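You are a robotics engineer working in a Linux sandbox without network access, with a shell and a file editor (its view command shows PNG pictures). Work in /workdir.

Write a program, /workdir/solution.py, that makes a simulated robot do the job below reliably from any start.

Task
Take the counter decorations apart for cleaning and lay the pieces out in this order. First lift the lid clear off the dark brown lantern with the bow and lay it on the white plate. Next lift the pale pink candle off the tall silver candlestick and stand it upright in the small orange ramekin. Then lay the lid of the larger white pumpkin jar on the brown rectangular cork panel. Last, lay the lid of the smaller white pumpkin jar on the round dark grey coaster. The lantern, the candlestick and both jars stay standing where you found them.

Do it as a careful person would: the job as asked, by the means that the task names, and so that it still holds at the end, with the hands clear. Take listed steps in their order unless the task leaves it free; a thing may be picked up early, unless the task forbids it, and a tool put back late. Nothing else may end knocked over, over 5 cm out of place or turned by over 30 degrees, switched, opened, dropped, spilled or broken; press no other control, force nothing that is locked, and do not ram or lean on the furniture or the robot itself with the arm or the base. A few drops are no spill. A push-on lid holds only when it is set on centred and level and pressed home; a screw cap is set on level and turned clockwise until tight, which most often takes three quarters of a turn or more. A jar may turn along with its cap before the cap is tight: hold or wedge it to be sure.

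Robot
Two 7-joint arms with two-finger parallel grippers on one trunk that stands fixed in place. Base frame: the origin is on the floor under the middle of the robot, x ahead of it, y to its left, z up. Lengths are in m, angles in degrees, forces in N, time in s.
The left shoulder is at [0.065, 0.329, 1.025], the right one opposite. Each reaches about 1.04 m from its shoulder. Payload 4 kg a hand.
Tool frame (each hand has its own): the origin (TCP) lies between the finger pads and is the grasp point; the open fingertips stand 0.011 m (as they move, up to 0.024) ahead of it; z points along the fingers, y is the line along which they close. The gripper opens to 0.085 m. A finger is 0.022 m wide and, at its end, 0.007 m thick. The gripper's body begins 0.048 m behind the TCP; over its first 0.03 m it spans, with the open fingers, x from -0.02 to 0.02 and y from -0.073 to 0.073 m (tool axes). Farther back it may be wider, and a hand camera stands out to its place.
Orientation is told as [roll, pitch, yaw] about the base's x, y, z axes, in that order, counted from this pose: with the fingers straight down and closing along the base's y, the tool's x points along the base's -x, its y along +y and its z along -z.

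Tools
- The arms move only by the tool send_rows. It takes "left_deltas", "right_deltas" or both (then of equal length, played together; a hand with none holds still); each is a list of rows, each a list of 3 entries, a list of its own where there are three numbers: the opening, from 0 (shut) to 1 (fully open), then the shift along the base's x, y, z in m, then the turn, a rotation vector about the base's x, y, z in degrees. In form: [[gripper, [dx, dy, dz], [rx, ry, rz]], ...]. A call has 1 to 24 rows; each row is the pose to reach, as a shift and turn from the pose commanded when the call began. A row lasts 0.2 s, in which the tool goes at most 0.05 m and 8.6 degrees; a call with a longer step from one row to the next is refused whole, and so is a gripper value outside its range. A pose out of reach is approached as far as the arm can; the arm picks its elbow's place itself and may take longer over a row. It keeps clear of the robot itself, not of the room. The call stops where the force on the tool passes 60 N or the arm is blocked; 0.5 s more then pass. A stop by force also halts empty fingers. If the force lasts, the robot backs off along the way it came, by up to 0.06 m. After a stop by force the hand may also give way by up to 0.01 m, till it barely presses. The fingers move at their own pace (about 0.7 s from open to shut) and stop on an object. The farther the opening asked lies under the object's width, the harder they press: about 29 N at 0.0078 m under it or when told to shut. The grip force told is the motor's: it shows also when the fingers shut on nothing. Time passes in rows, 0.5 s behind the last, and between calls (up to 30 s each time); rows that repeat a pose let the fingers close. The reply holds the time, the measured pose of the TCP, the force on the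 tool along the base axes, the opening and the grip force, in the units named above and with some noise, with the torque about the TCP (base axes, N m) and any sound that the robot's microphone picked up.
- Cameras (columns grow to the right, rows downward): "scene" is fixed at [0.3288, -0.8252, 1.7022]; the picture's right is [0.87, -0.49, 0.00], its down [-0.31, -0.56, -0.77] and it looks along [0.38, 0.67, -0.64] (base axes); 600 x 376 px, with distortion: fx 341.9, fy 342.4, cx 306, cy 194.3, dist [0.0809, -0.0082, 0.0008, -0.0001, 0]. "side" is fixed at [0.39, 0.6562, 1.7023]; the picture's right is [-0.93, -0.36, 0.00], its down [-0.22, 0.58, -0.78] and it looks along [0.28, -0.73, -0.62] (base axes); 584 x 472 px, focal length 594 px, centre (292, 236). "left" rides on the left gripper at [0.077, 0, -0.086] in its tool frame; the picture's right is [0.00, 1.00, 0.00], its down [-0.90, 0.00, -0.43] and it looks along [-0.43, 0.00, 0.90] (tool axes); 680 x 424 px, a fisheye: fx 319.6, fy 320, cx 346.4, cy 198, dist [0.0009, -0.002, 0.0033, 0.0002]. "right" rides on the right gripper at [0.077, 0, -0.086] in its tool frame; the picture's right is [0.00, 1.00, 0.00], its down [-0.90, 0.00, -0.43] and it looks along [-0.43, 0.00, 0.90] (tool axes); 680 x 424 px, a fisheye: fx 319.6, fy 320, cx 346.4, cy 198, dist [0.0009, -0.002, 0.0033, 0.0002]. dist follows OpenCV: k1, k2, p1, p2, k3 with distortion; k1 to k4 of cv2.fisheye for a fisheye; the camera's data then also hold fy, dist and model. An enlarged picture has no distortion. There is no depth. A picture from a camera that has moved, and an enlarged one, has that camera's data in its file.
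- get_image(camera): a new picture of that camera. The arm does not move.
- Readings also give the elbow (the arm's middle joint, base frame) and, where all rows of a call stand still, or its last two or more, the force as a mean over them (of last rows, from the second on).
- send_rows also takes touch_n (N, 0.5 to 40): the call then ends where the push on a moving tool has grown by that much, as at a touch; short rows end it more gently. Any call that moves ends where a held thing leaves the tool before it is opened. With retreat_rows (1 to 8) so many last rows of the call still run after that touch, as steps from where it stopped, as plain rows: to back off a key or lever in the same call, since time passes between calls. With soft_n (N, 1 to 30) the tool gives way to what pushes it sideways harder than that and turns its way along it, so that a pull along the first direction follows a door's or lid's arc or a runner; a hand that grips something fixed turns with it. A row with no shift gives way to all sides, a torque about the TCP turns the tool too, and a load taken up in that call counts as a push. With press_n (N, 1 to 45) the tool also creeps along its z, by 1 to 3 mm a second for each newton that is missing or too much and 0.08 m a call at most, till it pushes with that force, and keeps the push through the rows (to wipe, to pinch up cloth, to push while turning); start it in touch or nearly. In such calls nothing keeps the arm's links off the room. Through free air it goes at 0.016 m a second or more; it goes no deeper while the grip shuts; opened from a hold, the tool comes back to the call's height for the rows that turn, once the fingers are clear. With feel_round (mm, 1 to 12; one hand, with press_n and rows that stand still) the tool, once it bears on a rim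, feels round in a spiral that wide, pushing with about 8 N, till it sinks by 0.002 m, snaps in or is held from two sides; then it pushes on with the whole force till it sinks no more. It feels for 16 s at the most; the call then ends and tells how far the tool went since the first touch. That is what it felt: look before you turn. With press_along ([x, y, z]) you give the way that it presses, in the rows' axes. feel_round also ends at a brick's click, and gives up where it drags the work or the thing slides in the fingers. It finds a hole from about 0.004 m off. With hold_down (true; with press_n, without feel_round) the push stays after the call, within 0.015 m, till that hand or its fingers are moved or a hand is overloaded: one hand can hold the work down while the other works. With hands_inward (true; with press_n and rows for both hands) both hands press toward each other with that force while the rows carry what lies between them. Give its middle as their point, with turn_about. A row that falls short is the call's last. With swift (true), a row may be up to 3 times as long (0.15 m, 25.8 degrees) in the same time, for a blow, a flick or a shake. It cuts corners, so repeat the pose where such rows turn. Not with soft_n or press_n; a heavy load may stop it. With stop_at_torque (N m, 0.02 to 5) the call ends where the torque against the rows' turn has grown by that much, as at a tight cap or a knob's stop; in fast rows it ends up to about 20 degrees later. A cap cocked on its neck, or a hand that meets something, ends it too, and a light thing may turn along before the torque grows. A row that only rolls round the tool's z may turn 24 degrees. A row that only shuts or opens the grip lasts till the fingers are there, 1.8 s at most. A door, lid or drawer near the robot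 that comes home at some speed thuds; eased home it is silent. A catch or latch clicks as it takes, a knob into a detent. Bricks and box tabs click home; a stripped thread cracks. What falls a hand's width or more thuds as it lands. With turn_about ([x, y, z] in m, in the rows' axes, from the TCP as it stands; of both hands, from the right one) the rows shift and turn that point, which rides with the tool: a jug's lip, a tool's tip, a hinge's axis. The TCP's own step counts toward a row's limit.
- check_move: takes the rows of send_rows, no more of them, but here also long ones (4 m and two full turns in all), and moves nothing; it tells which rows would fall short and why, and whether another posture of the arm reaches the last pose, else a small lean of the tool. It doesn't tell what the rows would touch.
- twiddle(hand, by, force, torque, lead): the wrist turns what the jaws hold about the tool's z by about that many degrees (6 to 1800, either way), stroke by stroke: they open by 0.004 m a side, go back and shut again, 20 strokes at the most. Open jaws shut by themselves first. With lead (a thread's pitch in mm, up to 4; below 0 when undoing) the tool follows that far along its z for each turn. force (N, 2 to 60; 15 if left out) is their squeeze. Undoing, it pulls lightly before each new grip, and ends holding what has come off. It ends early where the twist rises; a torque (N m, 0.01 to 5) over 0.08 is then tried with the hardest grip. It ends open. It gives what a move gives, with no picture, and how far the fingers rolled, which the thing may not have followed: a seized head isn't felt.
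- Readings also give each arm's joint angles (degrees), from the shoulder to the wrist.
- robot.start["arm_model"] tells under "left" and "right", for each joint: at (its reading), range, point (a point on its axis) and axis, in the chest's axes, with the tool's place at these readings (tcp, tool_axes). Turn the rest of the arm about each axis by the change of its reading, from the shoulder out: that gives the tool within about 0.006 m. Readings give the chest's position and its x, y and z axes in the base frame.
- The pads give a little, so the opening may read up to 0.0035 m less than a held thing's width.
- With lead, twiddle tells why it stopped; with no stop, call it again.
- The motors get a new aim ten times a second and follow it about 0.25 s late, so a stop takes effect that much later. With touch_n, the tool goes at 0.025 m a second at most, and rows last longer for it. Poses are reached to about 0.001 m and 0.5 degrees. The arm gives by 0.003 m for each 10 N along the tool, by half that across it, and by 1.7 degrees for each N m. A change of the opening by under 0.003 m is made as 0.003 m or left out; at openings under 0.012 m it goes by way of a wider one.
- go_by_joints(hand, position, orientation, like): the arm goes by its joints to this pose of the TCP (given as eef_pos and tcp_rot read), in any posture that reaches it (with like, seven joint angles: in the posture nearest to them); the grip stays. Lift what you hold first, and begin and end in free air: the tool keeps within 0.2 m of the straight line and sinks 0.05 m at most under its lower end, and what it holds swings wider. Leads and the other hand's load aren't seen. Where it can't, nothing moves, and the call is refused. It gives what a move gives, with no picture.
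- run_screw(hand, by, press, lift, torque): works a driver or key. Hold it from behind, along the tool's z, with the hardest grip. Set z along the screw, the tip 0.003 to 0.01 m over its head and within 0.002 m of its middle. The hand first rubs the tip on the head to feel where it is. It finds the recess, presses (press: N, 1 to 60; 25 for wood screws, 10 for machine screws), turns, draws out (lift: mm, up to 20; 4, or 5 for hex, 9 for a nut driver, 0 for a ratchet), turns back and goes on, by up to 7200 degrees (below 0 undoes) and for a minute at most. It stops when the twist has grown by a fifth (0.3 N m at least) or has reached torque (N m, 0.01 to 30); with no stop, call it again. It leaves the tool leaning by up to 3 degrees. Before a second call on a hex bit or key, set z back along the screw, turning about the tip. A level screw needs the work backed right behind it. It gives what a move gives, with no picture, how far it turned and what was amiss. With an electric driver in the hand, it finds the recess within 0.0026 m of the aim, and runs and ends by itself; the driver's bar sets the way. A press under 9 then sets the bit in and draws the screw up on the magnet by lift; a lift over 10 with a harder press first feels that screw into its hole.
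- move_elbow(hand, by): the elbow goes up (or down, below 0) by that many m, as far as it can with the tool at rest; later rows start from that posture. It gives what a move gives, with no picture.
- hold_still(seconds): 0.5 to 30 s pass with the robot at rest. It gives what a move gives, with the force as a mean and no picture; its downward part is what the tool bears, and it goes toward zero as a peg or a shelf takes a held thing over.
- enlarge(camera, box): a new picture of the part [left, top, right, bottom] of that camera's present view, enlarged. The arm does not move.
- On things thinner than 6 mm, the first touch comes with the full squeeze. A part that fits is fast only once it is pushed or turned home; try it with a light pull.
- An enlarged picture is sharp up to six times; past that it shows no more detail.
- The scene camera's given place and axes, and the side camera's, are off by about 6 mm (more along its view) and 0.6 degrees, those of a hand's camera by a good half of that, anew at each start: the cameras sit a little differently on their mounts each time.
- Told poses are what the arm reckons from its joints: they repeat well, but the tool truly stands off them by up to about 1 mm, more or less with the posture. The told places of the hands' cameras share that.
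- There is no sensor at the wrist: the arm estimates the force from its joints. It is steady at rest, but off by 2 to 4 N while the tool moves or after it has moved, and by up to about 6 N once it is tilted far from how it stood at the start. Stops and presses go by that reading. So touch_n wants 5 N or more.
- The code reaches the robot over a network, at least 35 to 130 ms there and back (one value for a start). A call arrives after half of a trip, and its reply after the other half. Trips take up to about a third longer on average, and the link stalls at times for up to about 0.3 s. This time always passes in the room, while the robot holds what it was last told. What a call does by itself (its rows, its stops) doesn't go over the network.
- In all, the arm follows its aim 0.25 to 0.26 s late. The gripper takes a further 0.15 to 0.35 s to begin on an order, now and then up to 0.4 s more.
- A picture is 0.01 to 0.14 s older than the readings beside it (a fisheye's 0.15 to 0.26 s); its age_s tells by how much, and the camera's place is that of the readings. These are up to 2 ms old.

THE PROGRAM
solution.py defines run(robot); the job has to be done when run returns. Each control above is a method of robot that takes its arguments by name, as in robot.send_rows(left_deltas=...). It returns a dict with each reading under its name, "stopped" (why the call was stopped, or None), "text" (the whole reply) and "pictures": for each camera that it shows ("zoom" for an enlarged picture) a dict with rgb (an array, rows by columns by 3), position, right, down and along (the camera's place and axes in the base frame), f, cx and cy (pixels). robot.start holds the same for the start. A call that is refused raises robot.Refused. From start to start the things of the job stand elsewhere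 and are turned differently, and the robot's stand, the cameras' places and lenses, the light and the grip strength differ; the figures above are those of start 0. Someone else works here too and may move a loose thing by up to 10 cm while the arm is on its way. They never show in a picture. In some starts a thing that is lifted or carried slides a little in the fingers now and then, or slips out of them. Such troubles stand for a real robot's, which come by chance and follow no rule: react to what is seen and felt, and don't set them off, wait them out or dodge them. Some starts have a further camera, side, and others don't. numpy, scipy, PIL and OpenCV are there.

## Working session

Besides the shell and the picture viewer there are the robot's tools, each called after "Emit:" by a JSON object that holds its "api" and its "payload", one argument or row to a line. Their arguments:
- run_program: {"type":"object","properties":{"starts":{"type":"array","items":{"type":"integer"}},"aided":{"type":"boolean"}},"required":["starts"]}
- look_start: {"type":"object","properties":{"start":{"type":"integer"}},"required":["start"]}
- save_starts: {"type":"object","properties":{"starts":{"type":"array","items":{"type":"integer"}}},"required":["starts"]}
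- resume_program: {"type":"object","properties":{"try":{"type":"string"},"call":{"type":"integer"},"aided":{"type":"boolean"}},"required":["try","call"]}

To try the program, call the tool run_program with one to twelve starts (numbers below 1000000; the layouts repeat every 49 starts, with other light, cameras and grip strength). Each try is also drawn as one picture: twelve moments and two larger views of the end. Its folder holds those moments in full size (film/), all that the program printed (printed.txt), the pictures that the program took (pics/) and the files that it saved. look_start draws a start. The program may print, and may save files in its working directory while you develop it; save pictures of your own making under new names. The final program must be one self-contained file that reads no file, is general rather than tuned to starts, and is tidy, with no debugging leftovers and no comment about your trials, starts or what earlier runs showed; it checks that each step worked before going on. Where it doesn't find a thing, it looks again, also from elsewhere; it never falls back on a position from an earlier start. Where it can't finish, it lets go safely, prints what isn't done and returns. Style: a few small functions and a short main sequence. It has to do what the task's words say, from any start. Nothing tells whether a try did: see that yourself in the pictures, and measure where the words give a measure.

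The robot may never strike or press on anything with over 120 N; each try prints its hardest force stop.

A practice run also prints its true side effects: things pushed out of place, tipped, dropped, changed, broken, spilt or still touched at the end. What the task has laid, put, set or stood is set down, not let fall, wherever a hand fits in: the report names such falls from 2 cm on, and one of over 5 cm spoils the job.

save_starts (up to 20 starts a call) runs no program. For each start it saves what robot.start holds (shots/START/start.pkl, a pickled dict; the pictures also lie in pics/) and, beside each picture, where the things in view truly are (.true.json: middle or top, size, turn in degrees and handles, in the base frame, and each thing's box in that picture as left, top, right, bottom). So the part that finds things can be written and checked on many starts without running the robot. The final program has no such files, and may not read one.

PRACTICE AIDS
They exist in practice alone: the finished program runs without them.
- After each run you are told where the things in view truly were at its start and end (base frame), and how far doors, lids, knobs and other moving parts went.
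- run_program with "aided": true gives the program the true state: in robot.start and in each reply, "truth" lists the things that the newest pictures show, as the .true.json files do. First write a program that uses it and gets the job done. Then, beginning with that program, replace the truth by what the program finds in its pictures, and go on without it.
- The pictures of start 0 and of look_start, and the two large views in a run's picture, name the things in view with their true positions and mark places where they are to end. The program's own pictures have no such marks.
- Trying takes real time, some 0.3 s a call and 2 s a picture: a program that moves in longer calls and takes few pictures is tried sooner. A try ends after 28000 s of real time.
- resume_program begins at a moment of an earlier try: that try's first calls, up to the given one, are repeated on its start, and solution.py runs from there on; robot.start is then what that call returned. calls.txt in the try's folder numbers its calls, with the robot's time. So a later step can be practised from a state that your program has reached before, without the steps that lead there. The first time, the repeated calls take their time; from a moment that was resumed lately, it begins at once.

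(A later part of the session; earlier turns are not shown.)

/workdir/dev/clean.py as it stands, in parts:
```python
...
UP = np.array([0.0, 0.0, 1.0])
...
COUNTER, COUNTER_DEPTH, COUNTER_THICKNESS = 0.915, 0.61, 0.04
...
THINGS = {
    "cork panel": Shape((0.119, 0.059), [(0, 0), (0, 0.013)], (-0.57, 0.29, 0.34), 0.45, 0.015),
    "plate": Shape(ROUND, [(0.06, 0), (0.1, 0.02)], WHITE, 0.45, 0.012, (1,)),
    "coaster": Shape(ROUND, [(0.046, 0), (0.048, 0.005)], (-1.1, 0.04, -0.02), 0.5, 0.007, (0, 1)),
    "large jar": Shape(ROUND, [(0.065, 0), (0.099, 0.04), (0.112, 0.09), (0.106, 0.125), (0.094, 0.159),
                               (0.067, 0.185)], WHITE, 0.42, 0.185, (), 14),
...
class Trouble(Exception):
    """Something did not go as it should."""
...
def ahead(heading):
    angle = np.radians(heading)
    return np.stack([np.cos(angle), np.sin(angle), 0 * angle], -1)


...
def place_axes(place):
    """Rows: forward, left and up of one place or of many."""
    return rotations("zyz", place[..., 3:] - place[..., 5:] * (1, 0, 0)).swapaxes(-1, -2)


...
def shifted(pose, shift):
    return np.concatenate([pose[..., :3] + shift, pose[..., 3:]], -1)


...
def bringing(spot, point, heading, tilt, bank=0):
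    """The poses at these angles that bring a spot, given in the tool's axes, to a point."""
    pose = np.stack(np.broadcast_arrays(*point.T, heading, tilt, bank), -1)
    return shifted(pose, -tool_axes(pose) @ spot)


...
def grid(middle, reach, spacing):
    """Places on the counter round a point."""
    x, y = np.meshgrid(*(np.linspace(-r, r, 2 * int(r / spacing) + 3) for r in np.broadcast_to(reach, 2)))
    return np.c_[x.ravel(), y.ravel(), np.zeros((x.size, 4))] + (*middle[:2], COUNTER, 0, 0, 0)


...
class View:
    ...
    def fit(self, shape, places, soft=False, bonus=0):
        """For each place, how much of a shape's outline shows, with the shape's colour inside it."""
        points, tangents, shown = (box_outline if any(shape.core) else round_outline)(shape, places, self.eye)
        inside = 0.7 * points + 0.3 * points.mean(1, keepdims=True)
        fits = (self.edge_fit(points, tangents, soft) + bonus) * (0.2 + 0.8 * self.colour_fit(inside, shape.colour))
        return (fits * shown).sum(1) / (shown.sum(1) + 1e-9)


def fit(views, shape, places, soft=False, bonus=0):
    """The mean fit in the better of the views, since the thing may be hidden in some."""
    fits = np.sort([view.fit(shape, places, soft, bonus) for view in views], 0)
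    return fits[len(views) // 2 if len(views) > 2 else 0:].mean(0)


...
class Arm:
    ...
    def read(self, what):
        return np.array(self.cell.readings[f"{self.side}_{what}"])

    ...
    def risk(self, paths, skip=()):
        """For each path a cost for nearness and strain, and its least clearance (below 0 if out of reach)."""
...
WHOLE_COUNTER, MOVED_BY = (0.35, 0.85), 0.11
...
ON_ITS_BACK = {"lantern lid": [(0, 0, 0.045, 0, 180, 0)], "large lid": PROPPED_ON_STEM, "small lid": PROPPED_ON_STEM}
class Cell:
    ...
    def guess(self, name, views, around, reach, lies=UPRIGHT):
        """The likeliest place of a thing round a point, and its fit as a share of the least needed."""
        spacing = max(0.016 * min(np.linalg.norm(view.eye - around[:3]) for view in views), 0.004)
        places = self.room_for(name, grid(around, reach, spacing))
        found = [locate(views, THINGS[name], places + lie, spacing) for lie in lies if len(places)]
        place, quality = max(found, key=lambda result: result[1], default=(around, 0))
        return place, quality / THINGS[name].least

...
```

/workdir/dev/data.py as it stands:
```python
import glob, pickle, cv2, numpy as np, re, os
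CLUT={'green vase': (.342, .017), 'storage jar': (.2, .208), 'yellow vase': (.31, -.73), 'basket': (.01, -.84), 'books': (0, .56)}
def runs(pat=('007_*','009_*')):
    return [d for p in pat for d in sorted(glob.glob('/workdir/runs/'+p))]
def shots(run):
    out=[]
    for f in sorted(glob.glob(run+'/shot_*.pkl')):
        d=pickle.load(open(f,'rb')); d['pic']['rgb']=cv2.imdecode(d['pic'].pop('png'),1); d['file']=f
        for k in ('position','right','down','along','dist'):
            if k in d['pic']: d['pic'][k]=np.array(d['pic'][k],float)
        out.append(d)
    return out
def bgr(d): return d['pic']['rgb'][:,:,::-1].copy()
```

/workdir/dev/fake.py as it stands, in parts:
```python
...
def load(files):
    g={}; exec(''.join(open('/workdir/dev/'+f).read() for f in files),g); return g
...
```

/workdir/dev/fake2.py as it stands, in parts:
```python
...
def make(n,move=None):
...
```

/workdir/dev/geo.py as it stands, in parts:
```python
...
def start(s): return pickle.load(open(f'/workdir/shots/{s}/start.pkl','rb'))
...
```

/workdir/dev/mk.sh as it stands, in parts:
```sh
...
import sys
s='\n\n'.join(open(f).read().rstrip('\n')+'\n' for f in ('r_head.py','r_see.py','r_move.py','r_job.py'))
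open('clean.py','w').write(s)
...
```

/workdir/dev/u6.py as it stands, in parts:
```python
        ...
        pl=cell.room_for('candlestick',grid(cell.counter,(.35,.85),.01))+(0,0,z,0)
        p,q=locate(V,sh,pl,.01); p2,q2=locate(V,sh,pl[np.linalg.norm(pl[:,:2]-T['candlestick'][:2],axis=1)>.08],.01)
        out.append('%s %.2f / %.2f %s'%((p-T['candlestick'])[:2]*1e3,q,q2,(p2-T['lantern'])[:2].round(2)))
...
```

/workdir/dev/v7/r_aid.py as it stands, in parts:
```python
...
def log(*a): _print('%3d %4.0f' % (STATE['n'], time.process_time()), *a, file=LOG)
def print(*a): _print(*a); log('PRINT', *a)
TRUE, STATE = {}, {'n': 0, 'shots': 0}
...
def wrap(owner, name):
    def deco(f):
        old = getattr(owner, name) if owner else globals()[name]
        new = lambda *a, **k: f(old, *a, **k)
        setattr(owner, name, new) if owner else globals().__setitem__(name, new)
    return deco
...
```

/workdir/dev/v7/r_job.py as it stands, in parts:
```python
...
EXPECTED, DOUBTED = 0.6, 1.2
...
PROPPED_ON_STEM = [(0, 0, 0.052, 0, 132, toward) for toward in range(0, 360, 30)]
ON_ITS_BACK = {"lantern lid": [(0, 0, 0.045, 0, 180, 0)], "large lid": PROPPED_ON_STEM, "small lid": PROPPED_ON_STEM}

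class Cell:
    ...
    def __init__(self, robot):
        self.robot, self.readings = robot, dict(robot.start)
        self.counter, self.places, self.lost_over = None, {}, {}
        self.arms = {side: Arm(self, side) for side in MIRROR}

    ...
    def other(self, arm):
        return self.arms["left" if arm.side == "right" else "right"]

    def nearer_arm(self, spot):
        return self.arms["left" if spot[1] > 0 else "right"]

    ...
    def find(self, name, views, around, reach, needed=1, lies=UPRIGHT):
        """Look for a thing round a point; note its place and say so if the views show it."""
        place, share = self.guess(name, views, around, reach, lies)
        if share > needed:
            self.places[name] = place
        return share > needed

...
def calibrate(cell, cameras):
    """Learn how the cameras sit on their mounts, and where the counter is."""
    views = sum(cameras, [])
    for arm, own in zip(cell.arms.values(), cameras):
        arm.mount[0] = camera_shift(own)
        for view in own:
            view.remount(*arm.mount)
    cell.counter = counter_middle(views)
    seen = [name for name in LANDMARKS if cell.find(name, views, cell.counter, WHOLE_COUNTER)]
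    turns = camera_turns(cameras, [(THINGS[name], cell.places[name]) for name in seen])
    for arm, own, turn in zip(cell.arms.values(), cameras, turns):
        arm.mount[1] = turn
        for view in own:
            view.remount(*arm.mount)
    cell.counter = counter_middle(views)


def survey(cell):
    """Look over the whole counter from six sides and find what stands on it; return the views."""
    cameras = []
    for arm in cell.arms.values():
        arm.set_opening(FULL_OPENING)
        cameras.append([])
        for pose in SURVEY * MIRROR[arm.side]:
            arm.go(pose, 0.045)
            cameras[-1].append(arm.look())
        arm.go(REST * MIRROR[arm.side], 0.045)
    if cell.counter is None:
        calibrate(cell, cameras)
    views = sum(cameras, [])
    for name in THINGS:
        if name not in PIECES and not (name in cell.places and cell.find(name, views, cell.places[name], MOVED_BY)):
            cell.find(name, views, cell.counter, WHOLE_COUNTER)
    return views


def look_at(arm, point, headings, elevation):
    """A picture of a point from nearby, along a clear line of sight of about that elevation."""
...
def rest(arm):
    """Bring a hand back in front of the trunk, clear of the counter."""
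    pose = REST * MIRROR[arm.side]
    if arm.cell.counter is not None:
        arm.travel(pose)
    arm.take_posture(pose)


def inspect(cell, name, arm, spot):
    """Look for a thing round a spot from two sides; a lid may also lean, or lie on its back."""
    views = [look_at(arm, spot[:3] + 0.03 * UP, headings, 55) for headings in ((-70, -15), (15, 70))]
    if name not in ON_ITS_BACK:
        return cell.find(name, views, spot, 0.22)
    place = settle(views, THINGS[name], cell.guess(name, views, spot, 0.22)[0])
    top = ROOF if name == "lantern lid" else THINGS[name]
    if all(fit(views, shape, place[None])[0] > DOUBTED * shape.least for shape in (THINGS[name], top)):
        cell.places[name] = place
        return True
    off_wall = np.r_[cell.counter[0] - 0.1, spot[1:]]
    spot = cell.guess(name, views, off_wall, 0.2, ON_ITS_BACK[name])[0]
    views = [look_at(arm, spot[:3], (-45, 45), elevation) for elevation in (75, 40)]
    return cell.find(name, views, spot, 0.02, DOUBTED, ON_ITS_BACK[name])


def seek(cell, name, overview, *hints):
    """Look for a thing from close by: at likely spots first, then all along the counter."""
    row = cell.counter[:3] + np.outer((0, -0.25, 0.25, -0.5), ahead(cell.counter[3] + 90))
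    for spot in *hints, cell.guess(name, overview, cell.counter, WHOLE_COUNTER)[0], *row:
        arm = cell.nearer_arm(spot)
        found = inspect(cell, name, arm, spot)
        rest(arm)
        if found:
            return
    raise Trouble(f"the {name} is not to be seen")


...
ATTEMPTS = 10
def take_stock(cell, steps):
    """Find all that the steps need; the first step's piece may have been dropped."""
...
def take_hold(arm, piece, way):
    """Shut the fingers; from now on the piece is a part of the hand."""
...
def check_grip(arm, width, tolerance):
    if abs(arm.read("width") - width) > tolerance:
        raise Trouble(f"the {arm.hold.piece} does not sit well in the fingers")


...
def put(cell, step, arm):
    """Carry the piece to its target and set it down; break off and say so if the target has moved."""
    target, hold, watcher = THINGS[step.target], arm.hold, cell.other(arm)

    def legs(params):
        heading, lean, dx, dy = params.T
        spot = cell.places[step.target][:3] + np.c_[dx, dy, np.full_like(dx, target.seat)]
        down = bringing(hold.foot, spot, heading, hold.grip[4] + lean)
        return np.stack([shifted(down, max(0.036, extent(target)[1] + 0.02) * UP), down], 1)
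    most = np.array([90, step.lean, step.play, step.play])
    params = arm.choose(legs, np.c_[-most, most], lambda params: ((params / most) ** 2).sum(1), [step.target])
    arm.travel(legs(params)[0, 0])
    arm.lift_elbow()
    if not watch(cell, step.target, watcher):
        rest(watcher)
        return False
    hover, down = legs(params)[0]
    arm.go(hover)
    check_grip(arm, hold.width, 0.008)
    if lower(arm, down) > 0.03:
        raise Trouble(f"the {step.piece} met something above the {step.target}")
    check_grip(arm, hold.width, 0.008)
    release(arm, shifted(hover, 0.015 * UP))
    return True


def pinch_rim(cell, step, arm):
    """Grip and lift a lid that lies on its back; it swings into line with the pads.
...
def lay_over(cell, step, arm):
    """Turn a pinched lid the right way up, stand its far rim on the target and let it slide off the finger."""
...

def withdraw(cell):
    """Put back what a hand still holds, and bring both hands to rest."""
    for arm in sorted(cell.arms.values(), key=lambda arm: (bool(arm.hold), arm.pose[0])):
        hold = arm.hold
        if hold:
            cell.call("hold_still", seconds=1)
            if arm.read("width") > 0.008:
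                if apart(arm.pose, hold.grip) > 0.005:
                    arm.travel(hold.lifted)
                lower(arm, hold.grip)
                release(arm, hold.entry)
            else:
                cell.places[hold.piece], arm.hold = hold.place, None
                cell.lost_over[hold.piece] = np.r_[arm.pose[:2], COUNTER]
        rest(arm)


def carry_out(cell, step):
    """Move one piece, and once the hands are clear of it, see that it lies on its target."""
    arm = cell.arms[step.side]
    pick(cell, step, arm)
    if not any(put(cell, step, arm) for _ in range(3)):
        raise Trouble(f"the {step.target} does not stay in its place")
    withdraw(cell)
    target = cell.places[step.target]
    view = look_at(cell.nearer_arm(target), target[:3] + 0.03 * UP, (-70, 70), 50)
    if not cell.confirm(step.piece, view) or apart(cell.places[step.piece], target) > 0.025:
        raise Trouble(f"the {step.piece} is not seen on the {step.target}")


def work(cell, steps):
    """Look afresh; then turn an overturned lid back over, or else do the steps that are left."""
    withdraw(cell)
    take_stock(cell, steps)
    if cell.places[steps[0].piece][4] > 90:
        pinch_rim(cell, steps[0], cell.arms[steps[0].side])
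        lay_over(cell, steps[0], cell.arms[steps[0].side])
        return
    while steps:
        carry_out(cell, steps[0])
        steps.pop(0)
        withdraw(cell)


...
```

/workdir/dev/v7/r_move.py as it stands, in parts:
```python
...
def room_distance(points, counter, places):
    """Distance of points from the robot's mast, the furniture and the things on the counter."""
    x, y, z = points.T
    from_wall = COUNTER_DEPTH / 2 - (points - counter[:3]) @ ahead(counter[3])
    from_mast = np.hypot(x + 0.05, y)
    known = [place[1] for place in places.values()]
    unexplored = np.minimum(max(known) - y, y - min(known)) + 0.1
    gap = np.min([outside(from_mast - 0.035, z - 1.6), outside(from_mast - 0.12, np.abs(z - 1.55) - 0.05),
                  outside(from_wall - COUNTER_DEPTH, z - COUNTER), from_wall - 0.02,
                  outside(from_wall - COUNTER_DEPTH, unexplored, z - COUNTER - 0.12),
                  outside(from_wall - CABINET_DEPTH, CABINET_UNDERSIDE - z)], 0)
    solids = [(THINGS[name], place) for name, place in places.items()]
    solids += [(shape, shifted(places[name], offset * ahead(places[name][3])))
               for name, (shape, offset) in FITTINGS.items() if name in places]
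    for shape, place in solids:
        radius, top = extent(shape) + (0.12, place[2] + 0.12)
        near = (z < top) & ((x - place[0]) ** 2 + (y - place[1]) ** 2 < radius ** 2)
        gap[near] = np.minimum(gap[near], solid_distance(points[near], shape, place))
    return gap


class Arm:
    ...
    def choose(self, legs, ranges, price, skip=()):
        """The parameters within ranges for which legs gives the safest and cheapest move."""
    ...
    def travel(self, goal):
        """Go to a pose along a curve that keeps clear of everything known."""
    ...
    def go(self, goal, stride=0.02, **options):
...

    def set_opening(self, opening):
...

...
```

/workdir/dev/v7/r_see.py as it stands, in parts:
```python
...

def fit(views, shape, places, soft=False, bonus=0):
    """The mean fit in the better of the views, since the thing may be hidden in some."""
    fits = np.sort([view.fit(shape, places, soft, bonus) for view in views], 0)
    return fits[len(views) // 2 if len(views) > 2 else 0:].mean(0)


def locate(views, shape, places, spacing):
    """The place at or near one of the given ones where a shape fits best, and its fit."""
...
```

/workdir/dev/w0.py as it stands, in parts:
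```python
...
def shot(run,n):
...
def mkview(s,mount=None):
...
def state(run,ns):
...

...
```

View /workdir/dev/o.png

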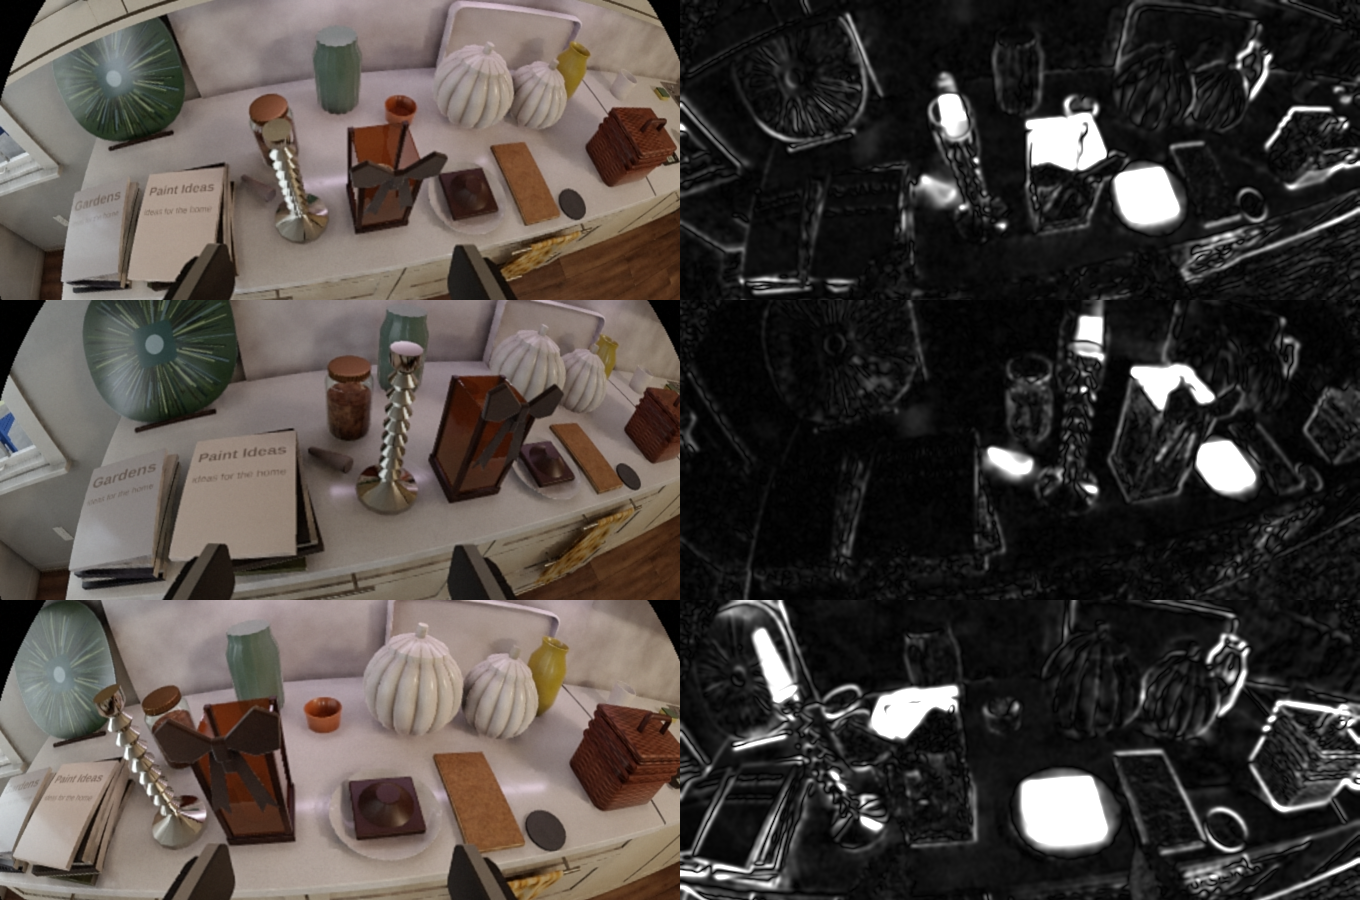

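```bash
cd /workdir/dev && cat > w55.py <<'P'
from w0 import *
import re
class Change:
    def __init__(self, view, earlier):
        self.eye, self.fit = view.eye, lambda *a: view.fit(*a) - earlier.fit(*a)
ON_ITS_BACK['candle']=[(0,0,0.019,0,96.6,t) for t in range(0,360,20)]
def surveys(run):
    return sorted({tuple(map(int,m.split(','))) for m in re.findall(r'find cork panel \[([\d, ]+)\]',open('/workdir/runs/%s/log.txt'%run).read()) if m.count(',')==5})
CASES=[('050_start82',2,'candle'),('046_start68',1,'large lid'),('048_start69',2,'small lid'),('050_start77',3,'small lid'),('050_start77',4,'small lid'),('052_start108',2,'large lid'),('043_start78',-1,'lantern lid'),('034_start30',1,'small lid'),('029_start27',1,'small lid'),('025_start53',2,'small lid')]
if __name__=='__main__':
  for run,k,name in [CASES[int(k)] for k in sys.argv[1:]]:
    sv=surveys(run); cell,V,T,S=state(run,list(sv[k])); cell.places.pop(name,None)
    B=[mkview(shot(run,n),s['mount']) for n,s in zip(sv[0],S)]
    C=[Change(a,b) for a,b in zip(V,B)]
    t=time.time(); p,sh=cell.guess(name,C,np.r_[cell.counter[0],T[name][1]+0.1,.915],(0.35,0.35),ON_ITS_BACK[name])
    print(run,k,name,'true',T[name],'got',p,'share %.2f'%sh,'t %.0f'%(time.time()-t),flush=True)
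P
(OMP_NUM_THREADS=1 timeout 570 python3 w55.py 0 1 2 3 8 > a0.txt 2>&1 & OMP_NUM_THREADS=1 timeout 570 python3 w55.py 6 4 5 7 9 > a1.txt 2>&1; wait); cat a0.txt a1.txt
```

```text
050_start82 2 candle true [  0.716   0.468   0.899 -40.     95.      0.928] got [  0.667   0.235   1.152   0.    113.996 298.338] share 0.86 t 10
046_start68 1 large lid true [  0.607  -0.325   0.872  71.    149.      0.946] got [  0.599  -0.313   0.971 -14.562 147.325 315.42 ] share 2.09 t 62
048_start69 2 small lid true [  0.657  -0.292   0.869 -81.    136.      0.945] got [  0.672  -0.308   0.969   3.091 138.853 134.689] share 1.51 t 59
050_start77 3 small lid true [  0.673  -0.326   0.863 -93.    131.      0.943] got [  0.689  -0.338   0.968 -10.568 131.982 157.368] share 1.38 t 67
029_start27 1 small lid true [  0.618  -0.38    0.875 -80.    127.      0.946] got [  0.606  -0.357   0.968  -6.85  123.536 295.749] share 1.65 t 64
043_start78 -1 lantern lid true [  0.727  -0.078   0.915 253.    180.      0.937] got [  0.726  -0.075   0.96   13.012 180.756  -1.607] share 1.74 t 3
050_start77 4 small lid true [  0.598  -0.315   0.872 -71.    131.      0.942] got [  0.572  -0.321   0.965 -16.061 131.989  11.24 ] share 1.72 t 56
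052_start108 2 large lid true [  0.684  -0.238   0.873 -55.    123.      0.957] got [  0.704  -0.252   0.977  -8.679 123.813 151.17 ] share 1.52 t 63
034_start30 1 small lid true [  0.702  -0.456   0.869 -28.    139.      0.943] got [  0.684  -0.455   0.967  -2.738 140.857 360.345] share 1.37 t 61
025_start53 2 small lid true [  0.656  -0.494   0.865 -50.    129.      0.944] got [  0.682  -0.502   0.968  -7.539 134.336 168.131] share 1.33 t 61
```

```bash
cd /workdir/dev && cat > w56.py <<'P'
from w55 import *
run,k,name=CASES[0]
sv=surveys(run); cell,V,T,S=state(run,list(sv[k])); cell.places.pop(name,None)
B=[mkview(shot(run,n),s['mount']) for n,s in zip(sv[0],S)]
C=[Change(a,b) for a,b in zip(V,B)]
old=cell.room_for
cell.room_for=lambda n,p:(lambda q:q[q[:,2]<COUNTER+0.1])(old(n,p))
_,W,_,_=state(run,[24,25])
for rims,col in (((2,),(-0.27,0.06,0.04)),((0,2),(-0.27,0.06,0.04)),((0,2),(-0.45,0.06,0.04))):
  THINGS[name]=THINGS[name]._replace(rims=rims,colour=col)
  for r in range(2):
    t=time.time(); p,sh=cell.guess(name,C,cell.counter,WHOLE_COUNTER,ON_ITS_BACK[name])
    print(rims,col,'got',p,p[:3]+.05*place_axes(p)[2],'share %.2f'%sh,'t %.0f'%(time.time()-t),np.array([c.fit(THINGS[name],p[None])[0] for c in C]),flush=True)
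  print('   close',cell.guess(name,W,np.r_[.70,.42,.915],0.05,ON_ITS_BACK[name]))
P
python3 w56.py
```

```text
(2,) (-0.27, 0.06, 0.04) got [ 0.559 -0.098  0.949  0.    95.145  4.073] [ 0.609 -0.094  0.944] share 1.10 t 22 [0.392 0.375 0.524 0.227 0.053 0.501]
(2,) (-0.27, 0.06, 0.04) got [ 0.558 -0.099  0.946  0.    92.225  4.711] [ 0.608 -0.095  0.944] share 1.11 t 22 [0.389 0.383 0.522 0.233 0.033 0.525]
   close (array([ 0.679,  0.432,  0.931,  0.   , 94.629, 45.361]), np.float64(1.2760832140921246))
(0, 2) (-0.27, 0.06, 0.04) got [  0.52    0.039   0.936   0.    108.374 287.39 ] [ 0.534 -0.007  0.92 ] share 0.80 t 33 [0.353 0.362 0.314 0.262 0.104 0.258]
(0, 2) (-0.27, 0.06, 0.04) got [  0.653  -0.102   0.938   0.     85.456 172.866] [ 0.603 -0.095  0.942] share 0.80 t 29 [0.268 0.169 0.368 0.177 0.027 0.391]
   close (array([ 0.683,  0.435,  0.929,  0.   , 95.789, 44.203]), np.float64(1.0598678506217905))
(0, 2) (-0.45, 0.06, 0.04) got [  0.521   0.035   0.934   0.    107.72  287.286] [ 0.535 -0.01   0.918] share 0.83 t 28 [0.349 0.371 0.355 0.286 0.124 0.268]
(0, 2) (-0.45, 0.06, 0.04) got [  0.522   0.038   0.931   0.     96.825 281.373] [ 0.531 -0.01   0.925] share 0.81 t 30 [0.359 0.364 0.327 0.234 0.142 0.307]
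   close (array([ 0.684,  0.434,  0.927,  0.   , 94.814, 44.725]), np.float64(1.2885183040005483))
```

```bash
cd /workdir/dev && python3 - <<'P'
def sub(f,a,b):
    s=open(f).read(); assert s.count(a)==1,(f,a,s.count(a)); open(f,'w').write(s.replace(a,b))
sub('r_see.py','''def fit(views, shape''','''class Change:
    """What a view shows that an earlier one from the same pose did not."""

    def __init__(self, view, earlier):
        self.eye, self.fit = view.eye, lambda *query: view.fit(*query) - earlier.fit(*query)


def fit(views, shape''')
sub('r_job.py','''ON_ITS_BACK = {''','''ON_ITS_SIDE = [(0, 0, 0.019, 0, 96.6, toward) for toward in range(-180, 180, 20)]
ON_ITS_BACK = {''')
sub('r_job.py','self.counter, self.places, self.lost_over = None, {}, {}','self.counter, self.first_survey, self.places, self.lost_over = None, None, {}, {}')
sub('r_job.py','''    if cell.counter is None:
        calibrate(cell, cameras)
    views = sum(cameras, [])
''','''    views = sum(cameras, [])
    if cell.counter is None:
        calibrate(cell, cameras)
        cell.first_survey = views
''')
sub('r_job.py','spot, 0.02, DOUBTED','spot, 0.04, DOUBTED')
sub('r_job.py','''def seek(cell, name, overview, *hints):
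    """Look for a thing from close by: at likely spots first, then all along the counter."""
''','''def find_on_side(cell, name, overview):
    """Look for a fallen candle on the open counter, where that has changed since the first survey."""
    places = np.vstack([grid(cell.counter, WHOLE_COUNTER, 0.01) + lie for lie in ON_ITS_SIDE])
    room = room_distance(places[:, :3] + 0.05 * place_axes(places)[:, 2] + 0.02 * UP, cell.counter, cell.places)
    spot = locate(list(map(Change, overview, cell.first_survey)), THINGS[name], places[room > 0.025], 0.01)[0]
    arm = cell.nearer_arm(spot)
    views = [look_at(arm, spot[:3] + 0.04 * ahead(spot[5]), (-70, 70), elevation) for elevation in (75, 50)]
    rest(arm)
    return cell.find(name, views, spot, 0.02, 1, ON_ITS_SIDE)


def seek(cell, name, overview, *hints):
    """Look for a thing from close by: at likely spots first, then all along the counter."""
    if name == "candle" and find_on_side(cell, name, overview):
        return
''')
sub('r_job.py','''        down = bringing(hold.foot, spot, heading, hold.grip[4] + lean)
''','''        down = bringing(hold.foot, spot, heading, level + lean)
''')
sub('r_job.py','''    target, hold, watcher = THINGS[step.target], arm.hold, cell.other(arm)
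''','''    target, hold, watcher = THINGS[step.target], arm.hold, cell.other(arm)
    level = hold.grip[4] + hold.place[4] * np.cos(np.radians(hold.place[5] - hold.grip[3]))
''')
sub('r_job.py','''def withdraw(cell):''','''def stand_up(cell, step):
    """Grip a fallen candle from above and stand it back where it came from."""
    place = cell.places[step.piece]
    arm, spot = cell.nearer_arm(place), np.r_[place[:2], COUNTER + 0.003]

    def legs(params):
        grip = bringing((0, 0, 0.023), spot + params[:, :1] * ahead(place[5]), place[5], params[:, 1])
        return np.stack([shifted(grip, 0.07 * UP), grip, shifted(grip, 0.05 * UP)], 1)
    arm.set_opening(0.05)
    params = arm.choose(legs, [(0.035, 0.055), (-25, 15)], lambda params: (params[:, 1] / 10 + 1) ** 2, [step.piece])
    entry, grip, lifted = way = legs(params)[0]
    arm.travel(entry)
    arm.go(grip, 0.008)
    take_hold(arm, step.piece, way)
    arm.go(lifted, 0.005)
    check_grip(arm, 0.028, 0.006)
    put(cell, step._replace(target=step.home, lean=1, play=0.001), arm)


def withdraw(cell):''')
sub('r_job.py','''    """Look afresh; then turn an overturned lid back over, or else do the steps that are left."""
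    withdraw(cell)
    take_stock(cell, steps)
    if cell.places[steps[0].piece][4] > 90:
        pinch_rim(cell, steps[0], cell.arms[steps[0].side])
        lay_over(cell, steps[0], cell.arms[steps[0].side])
        return
    while steps:
        carry_out(cell, steps[0])
        steps.pop(0)
        withdraw(cell)
''','''    """Look afresh; then right an overturned piece, or else do the steps that are left."""
    withdraw(cell)
    take_stock(cell, steps)
    step = steps[0]
    if cell.places[step.piece][4] < 60:
        while steps:
            carry_out(cell, steps[0])
            steps.pop(0)
            withdraw(cell)
    elif step.piece in ON_ITS_BACK:
        pinch_rim(cell, step, cell.arms[step.side])
        lay_over(cell, step, cell.arms[step.side])
    else:
        stand_up(cell, step)
''')
sub('r_job.py','''    view = look_at(cell.nearer_arm(target)''','''    cell.places[step.piece][2] = target[2] + THINGS[step.target].seat
    view = look_at(cell.nearer_arm(target)''')
sub('r_move.py','y - min(known)) + 0.1','y - min(known)) + 0.14')
P
cat > x_drop.py <<'P'


# ---- development only: let the candle fall once, and stop after its step
STEPS = STEPS[:2]; ATTEMPTS = 4
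DICE = np.random.default_rng()
@wrap(Arm, 'follow')
def _(old, arm, path, stride, **options):
    if arm.hold and arm.hold.piece == 'candle' and stride == 0.03 and not STATE.get('dropped'):
        STATE['dropped'] = True
        k = int(len(path) * DICE.uniform(0, 0.8)); log('DROP at', k, 'of', len(path))
        if k > 1: old(arm, path[:k], stride)
        arm.set_opening(0.034); arm.set_opening(0)
        raise Trouble('dropped on purpose')
    return old(arm, path, stride, **options)
P
./mk.sh r_aid.py x_drop.py; cat fake3.py | head -60; python3 -c "
import pickle;s=pickle.load(open('/workdir/shots/0/start.pkl','rb'));print(s['arm_model']['left']['range'])"
```

```text
from fake2 import *
def trial(n,seed,piece,at=None,debug=False):
    g,r=make(n); rng=np.random.default_rng(seed); cell=g['Cell'](r); steps=list(g['STEPS'])
    g['withdraw'](cell); g['take_stock'](cell,steps); P=cell.places; TH=g['THINGS']
    k={'large lid':2,'small lid':3,'lantern lid':0}[piece]
    for st in steps[:k]: P[st.piece]=P[st.target]+(0,0,TH[st.target].seat,0,0,0)
    st=steps[k]; P.pop(piece)
    while at is None:
        p=np.r_[P[st.target][:2]+rng.normal(0,0.05,2)+(.015,0),.915,0,0,0]; p=cell.room_for(piece,p[None])
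        if not len(p): continue
        p=p[0]+(0,0,.052,0,0,rng.uniform(0,360)); p[4]=rng.uniform(125,139)
        if k==0:
            p[2]-=.007; p[:2]+=rng.normal(0,.04,2)+(.05,0); p[3:5]=rng.uniform(-45,45),rng.normal(180,3)
            if not len(cell.room_for(piece,p[None].copy())): continue
            p[2]=cell.room_for(piece,p[None].copy())[0,2]+.045 if g['apart'](p,P['plate'])<.1 else .96
            if .05<g['apart'](p,P['plate'])<.125: continue
        rim=p[:3]+(TH[piece].profile[1][0] or .07)*g['ahead'](np.arange(0,360,30))@g['place_axes'](p)+0.01*g['place_axes'](p)[2]
        if g['room_distance'](rim[rim[:,2]>.945],cell.counter,P).min()>0.002: at=p
    P[piece]=p=np.array(at)
    t=[t for t in r.T.values() if g['NAMES'].get(t['name'])==piece][0]; t['centre']=p[:3].copy()
    A=g['Arm']; ch=A.choose
    def choose(arm,legs,ranges,price,skip=()):
        try: return ch(arm,legs,ranges,price,skip)
        except g['Trouble']:
            best=g['minimise'](lambda p:arm.risk(g['polyline'](legs(p)),skip)[0]+price(p),*zip(*ranges))[None]
            path=g['polyline'](legs(best)); print('   best',best,'from',arm.pose,arm.read('joint angles').round(),'to',path[0,0],arm.risk(path,skip))
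            j=np.radians(arm.read('joint angles'))[None]
            for q in list(g['arc'](arm.pose,path[:,:1],np.zeros((2,6)),6).transpose(1,0,2)[1:])+list(path.transpose(1,0,2)[::2]):
                j,pts,m=arm.track(j,q,2); c,rad=arm.balls(q,pts); gp=(cell.distance(c,arm,skip)-rad)[0]; print('     ',np.degrees(j[0]).round(),m,gp.argmin(),c[0,gp.argmin()],gp.min().round(3))
            raise
    if debug: A.choose=choose
    try: g['pinch_rim'](cell,st,cell.arms[st.side]); g['lay_over'](cell,st,cell.arms[st.side]); g['withdraw'](cell); res='ok'
    except g['Trouble'] as e: res=str(e)
    L=[' '.join(l.split()[2:]) for l in open('flog_%d.txt'%n)]
    print(n,piece,p.round(2)[[0,1,4,5]],res,'|',' | '.join(l.replace('choose right','').replace('choose left','').replace(piece,'').replace(st.target,'') for l in L if 'choose' in l),flush=True)
if __name__=='__main__':
    np.set_printoptions(suppress=True,precision=3,linewidth=200)
    if sys.argv[1]=='30': trial(30,0,'small lid',[0.682,-0.4565,0.967,0,139,1.],True)
    else:
      for s in eval(sys.argv[1]): trial(s%20,s,'lantern lid' if s>=100 else 'small lid' if s%3 else 'large lid',None,len(sys.argv)>2)
[[-175.0, 175.0], [-126.0, 126.0], [-175.0, 175.0], [2.0, 145.0], [-175.0, 175.0], [-117.0, 117.0], [-175.0, 175.0]]
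```

```bash
cd /workdir/dev && cat fake2.py; cat > fake7.py <<'P'
from fake2 import *
def trial(n,seed,debug=False):
    g,r=make(n); rng=np.random.default_rng(seed); cell=g['Cell'](r); steps=list(g['STEPS'])
    g['withdraw'](cell); g['take_stock'](cell,steps); P=cell.places; TH=g['THINGS']; piece='candle'
    st=steps[0]; P[st.piece]=P[st.target]+(0,0,TH[st.target].seat,0,0,0)
    st=steps[1]; P.pop(piece)
    while True:
        f=rng.uniform(0,.8); m=(1-f)*P['candlestick'][:2]+f*P['ramekin'][:2]+rng.normal(0,.05,2); t=rng.uniform(-180,180)
        p=np.r_[m-.05*g['ahead'](t)[:2],.934,0,96.6,t]
        pts=p[:3]+np.outer((0,.05,.1),g['ahead'](t))+(0,0,.02)
        if g['room_distance'](pts,cell.counter,P).min()>.02 and p[0]>cell.counter[0]-.28: break
    P[piece]=p
    t=[t for t in r.T.values() if g['NAMES'].get(t['name'])==piece][0]; t['centre']=p[:3].copy()
    try: g['stand_up'](cell,st); g['withdraw'](cell); res='ok'
    except g['Trouble'] as e: res=str(e)
    L=[' '.join(l.split()[2:]) for l in open('flog_%d.txt'%n)]
    print(n,'mid rel L',(m-P['lantern'][:2]).round(2),'toward %.0f'%p[5],res,'|',' | '.join(l.replace('choose ','').replace("['candle']",'').replace("['candlestick']",'') for l in L if 'choose' in l and '()' not in l),flush=True)
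if __name__=='__main__':
    np.set_printoptions(suppress=True,precision=3,linewidth=200)
    for s in eval(sys.argv[1]): trial(s%20,s)
P
(OMP_NUM_THREADS=1 timeout 570 python3 fake7.py 'range(0,24,2)' > a0.txt 2>&1 & OMP_NUM_THREADS=1 timeout 570 python3 fake7.py 'range(1,24,2)' > a1.txt 2>&1; wait); cat a0.txt a1.txt | cut -c1-200
```

```text
import sys,time; sys.path.insert(0,'/workdir/dev')
from fake import *
class V:
    def fit(s,shape,at): return np.ones(len(at))
def make(n,move=None):
    g={}; exec(open('/workdir/dev/clean.py').read(),g)
    g['Arm'].look=lambda arm:V()
    def find(cell,name,views,around,reach,needed=1,lies=None):
        T=g['TRUE']
        if name in T: cell.places[name]=np.r_[T[name][:4],0,0]
        return name in T
    def calibrate(cell,cams):
        T=g['TRUE']; L=T['lantern lid'][:2].copy(); cell.counter=np.r_[L[0]+.165,0,.915,0,0,0]
        for n,o in {'green vase': (.35, .03), 'storage jar': (.19, .205), 'yellow vase': (.31, -.73), 'basket': (.01, -.84), 'large jar': (.26, -.33), 'small jar': (.23, -.545), 'lantern': (0, 0), 'candlestick': (0, .17)}.items():
            T.setdefault(n,np.r_[L+o,.915,0,0,0])
    g['Cell'].guess=lambda cell,name,*a:(np.r_[g['TRUE'][name][:4],0,0],2)
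    g['Cell'].find=find; g['calibrate']=calibrate
    exec(open('/workdir/dev/r_aid.py').read().replace("open('log.txt'","open('flog_%d.txt'"%n),g)
    r=Fake(g,n,move); old=g['lower']
    def lower(arm,down): r.floor=down[2]; return old(arm,down)
    g['lower']=lower
    return g,r
if __name__=='__main__':
    for n in map(int,sys.argv[1:]):
        t=time.time(); g,r=make(n); g['run'](r)
        gaps=[float(l.split('gap')[1]) for l in open('flog_%d.txt'%n) if 'gap' in l]
        print('== start',n,'%.0fs'%(time.time()-t),sorted(gaps)[:5],flush=True)
0 mid rel L [0.03 0.08] toward -179 there is no room for the left hand | 
2 mid rel L [0.13 0.06] toward -160 there is no room for the left hand | 
4 mid rel L [0.13 0.01] toward -8 there is no room for the left hand | 
6 mid rel L [ 0.23 -0.09] toward -45 there is no room for the left hand | 
8 mid rel L [0.09 0.18] toward -87 there is no room for the left hand | 
10 mid rel L [ 0.13 -0.02] toward -126 there is no room for the left hand | 
12 mid rel L [0.1  0.13] toward -112 there is no room for the left hand | 
14 mid rel L [0.15 0.05] toward 78 there is no room for the left hand | 
16 mid rel L [0.16 0.1 ] toward -55 there is no room for the left hand | 
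18 mid rel L [0.12 0.08] toward -171 there is no room for the left hand | 
0 mid rel L [0.04 0.08] toward 175 there is no room for the left hand | 
2 mid rel L [0.1  0.17] toward 107 there is no room for the left hand | 
1 mid rel L [0.19 0.07] toward 162 there is no room for the left hand | 
3 mid rel L [0.08 0.2 ] toward -67 there is no room for the left hand | 
5 mid rel L [0.09 0.18] toward -96 there is no room for the left hand | 
7 mid rel L [0.09 0.04] toward -99 there is no room for the left hand | 
9 mid rel L [ 0.21 -0.12] toward 100 there is no room for the left hand | 
11 mid rel L [0.13 0.24] toward -97 there is no room for the left hand | 
13 mid rel L [0.03 0.25] toward -179 there is no room for the left hand | 
15 mid rel L [-0.1  0.2] toward -118 ok | left  [ 0.055 -12.028] gap 0.002 | left  [-9.814 -0.018 -0. 0. ] gap 0.087
17 mid rel L [0.08 0.12] toward -121 there is no room for the left hand | 
19 mid rel L [0.26 0.1 ] toward -105 there is no room for the left hand | 
1 mid rel L [ 0.14 -0.01] toward -140 there is no room for the left hand | 
3 mid rel L [0.13 0.03] toward -139 there is no room for the left hand | 
```

```bash
cd /workdir/dev && cat > fake8.py <<'P'
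from fake2 import *
def trial(n,seed,debug=False):
    g,r=make(n); rng=np.random.default_rng(seed); cell=g['Cell'](r); steps=list(g['STEPS'])
    g['withdraw'](cell); g['take_stock'](cell,steps); P=cell.places; TH=g['THINGS']; piece='candle'
    st=steps[0]; P[st.piece]=P[st.target]+(0,0,TH[st.target].seat,0,0,0)
    st=steps[1]; P.pop(piece); ahead,UP,shifted=g['ahead'],g['UP'],g['shifted']
    while True:
        f=rng.uniform(0,.8); m=(1-f)*P['candlestick'][:2]+f*P['ramekin'][:2]+rng.normal(0,.05,2); t=rng.uniform(-180,180)
        p=np.r_[m-.05*g['ahead'](t)[:2],.934,0,96.6,t]
        pts=p[:3]+np.outer((0,.05,.1),g['ahead'](t))+(0,0,.02)
        if g['room_distance'](pts,cell.counter,P).min()>.02 and p[0]>cell.counter[0]-.28: break
    out=[]
    for side in ('left','right'):
      for flip in (0,1):
        arm=cell.arms[side]; arm.opening=.045
        def legs(q):
            along,tilt,bank,turn=q.T
            h=(t+180*flip+180)%360-180
            grip=g['bringing']((0,0,.023),np.r_[p[:2],.918]+along[:,None]*ahead(t)+np.abs(np.sin(np.radians(bank)))[:,None]*.025*UP,h+turn,tilt,bank)
            return np.stack([g['backed'](grip,.03),grip,shifted(grip,.02*UP)],1)
        best=g['minimise'](lambda q:arm.risk(g['polyline'](legs(q)))[0],(.03,-45,-20,-15),(.06,65 if flip else 40,20,15))[None]
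        gap=arm.risk(g['polyline'](legs(best)))[1][0]
        out.append('%s%d %.3f%s'%(side[0],flip,gap,best[0,1:].round() if gap>0 else ''))
    print(n,(m-P['lantern'][:2]).round(2),'toward %.0f'%p[5],*out,flush=True)
if __name__=='__main__':
    np.set_printoptions(suppress=True,precision=3,linewidth=200)
    for s in eval(sys.argv[1]): trial(s%20,s)
P
(OMP_NUM_THREADS=1 timeout 570 python3 fake8.py 'range(0,24,2)' > a0.txt 2>&1 & OMP_NUM_THREADS=1 timeout 570 python3 fake8.py 'range(1,24,2)' > a1.txt 2>&1; wait); cat a0.txt a1.txt | cut -c1-200
```

```text
0 [0.03 0.08] toward -179 l0 -0.021 l1 -0.021 r0 -0.277 r1 -0.022
2 [0.13 0.06] toward -160 l0 -0.021 l1 -0.007 r0 -0.874 r1 -0.045
4 [0.13 0.01] toward -8 l0 -0.002 l1 -0.023 r0 -0.026 r1 -0.337
6 [ 0.23 -0.09] toward -45 l0 -0.004 l1 -0.008 r0 -0.162 r1 -0.099
8 [0.09 0.18] toward -87 l0 -0.001 l1 -0.001 r0 -1.099 r1 -0.314
10 [ 0.13 -0.02] toward -126 l0 -0.005 l1 0.001[ -4. -13. -11.] r0 -0.003 r1 -0.001
12 [0.1  0.13] toward -112 l0 0.001[11. 11. -1.] l1 0.002[10. -5. 15.] r0 -0.055 r1 -0.037
14 [0.15 0.05] toward 78 l0 0.001[ -4. -15.   4.] l1 -0.002 r0 -0.079 r1 -0.027
16 [0.16 0.1 ] toward -55 l0 0.001[ 7. 15.  6.] l1 0.001[  0. -14. -12.] r0 -0.397 r1 -0.168
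18 [0.12 0.08] toward -171 l0 -0.010 l1 0.002[ 8. -6. -3.] r0 -0.365 r1 -0.035
0 [0.04 0.08] toward 175 l0 -0.018 l1 -0.018 r0 -0.026 r1 -0.017
2 [0.1  0.17] toward 107 l0 -0.000 l1 -0.001 r0 -0.322 r1 -1.063
1 [0.19 0.07] toward 162 l0 0.001[-17. -11. -15.] l1 -0.003 r0 -0.080 r1 -0.023
3 [0.08 0.2 ] toward -67 l0 -0.014 l1 -0.011 r0 -1.130 r1 -0.140
5 [0.09 0.18] toward -96 l0 -0.001 l1 0.000[-15. -20. -15.] r0 -0.060 r1 -0.116
7 [0.09 0.04] toward -99 l0 -0.001 l1 -0.002 r0 -0.048 r1 -0.033
9 [ 0.21 -0.12] toward 100 l0 -0.023 l1 -0.014 r0 -0.133 r1 -0.235
11 [0.13 0.24] toward -97 l0 0.000[10. 20. 15.] l1 -0.007 r0 -0.341 r1 -0.091
13 [0.03 0.25] toward -179 l0 0.001[-3.  9. 15.] l1 0.002[ 1. -7. 15.] r0 -0.361 r1 -0.089
15 [-0.1  0.2] toward -118 l0 0.000[ -7.  19. -15.] l1 0.001[  8. -19. -15.] r0 0.000[-27.   7.  15.] r1 -0.002
17 [0.08 0.12] toward -121 l0 -0.006 l1 -0.004 r0 -0.071 r1 -0.043
19 [0.26 0.1 ] toward -105 l0 -0.020 l1 -0.014 r0 -0.225 r1 -0.021
1 [ 0.14 -0.01] toward -140 l0 -0.020 l1 0.001[ -6. -15.  15.] r0 -0.002 r1 -0.001
3 [0.13 0.03] toward -139 l0 -0.005 l1 0.001[ -0. -10.   3.] r0 -0.005 r1 -0.002
```

```bash
cd /workdir/dev && python3 - <<'P'
def sub(f,a,b):
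    s=open(f).read(); assert s.count(a)==1,(f,a,s.count(a)); open(f,'w').write(s.replace(a,b))
sub('r_job.py','COUNTER + 0.003]','COUNTER + 0.016]')
sub('r_job.py','bringing((0, 0, 0.023), spot','bringing((0, 0, 0.012), spot')
sub('r_job.py','return np.stack([shifted(grip, 0.07 * UP), grip, shifted(grip, 0.05 * UP)], 1)\n    arm.set_opening(0.05)','return np.stack([shifted(grip, 0.04 * UP), grip, shifted(grip, 0.03 * UP)], 1)\n    arm.set_opening(0.045)')
sub('r_job.py','(-25, 15)], lambda params: (params[:, 1] / 10 + 1) ** 2','(-30, 20)], lambda params: (params[:, 1] / 15) ** 2')
P
./mk.sh r_aid.py x_drop.py; (OMP_NUM_THREADS=1 timeout 570 python3 fake7.py 'range(0,24,2)' > a0.txt 2>&1 & OMP_NUM_THREADS=1 timeout 570 python3 fake7.py 'range(1,24,2)' > a1.txt 2>&1; wait); cat a0.txt a1.txt | cut -c1-200
```

```text
0 mid rel L [0.03 0.08] toward -179 there is no room for the left hand | 
2 mid rel L [0.13 0.06] toward -160 there is no room for the left hand | 
4 mid rel L [0.13 0.01] toward -8 there is no room for the left hand | 
6 mid rel L [ 0.23 -0.09] toward -45 there is no room for the left hand | 
8 mid rel L [0.09 0.18] toward -87 there is no room for the left hand | 
10 mid rel L [ 0.13 -0.02] toward -126 there is no room for the left hand | 
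12 mid rel L [0.1  0.13] toward -112 there is no room for the left hand | 
14 mid rel L [0.15 0.05] toward 78 there is no room for the left hand | 
16 mid rel L [0.16 0.1 ] toward -55 there is no room for the left hand | 
18 mid rel L [0.12 0.08] toward -171 there is no room for the left hand | 
0 mid rel L [0.04 0.08] toward 175 there is no room for the left hand | 
2 mid rel L [0.1  0.17] toward 107 there is no room for the left hand | 
1 mid rel L [0.19 0.07] toward 162 there is no room for the left hand | 
3 mid rel L [0.08 0.2 ] toward -67 there is no room for the left hand | 
5 mid rel L [0.09 0.18] toward -96 there is no room for the left hand | 
7 mid rel L [0.09 0.04] toward -99 there is no room for the left hand | 
9 mid rel L [ 0.21 -0.12] toward 100 there is no room for the left hand | 
11 mid rel L [0.13 0.24] toward -97 there is no room for the left hand | 
13 mid rel L [0.03 0.25] toward -179 there is no room for the left hand | 
15 mid rel L [-0.1  0.2] toward -118 ok | left  [ 0.055 -7.01 ] gap 0.004 | left  [-12.428 -0.017 0. 0. ] gap 0.083
17 mid rel L [0.08 0.12] toward -121 there is no room for the left hand | 
19 mid rel L [0.26 0.1 ] toward -105 there is no room for the left hand | 
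1 mid rel L [ 0.14 -0.01] toward -140 there is no room for the left hand | 
3 mid rel L [0.13 0.03] toward -139 there is no room for the left hand | 
```

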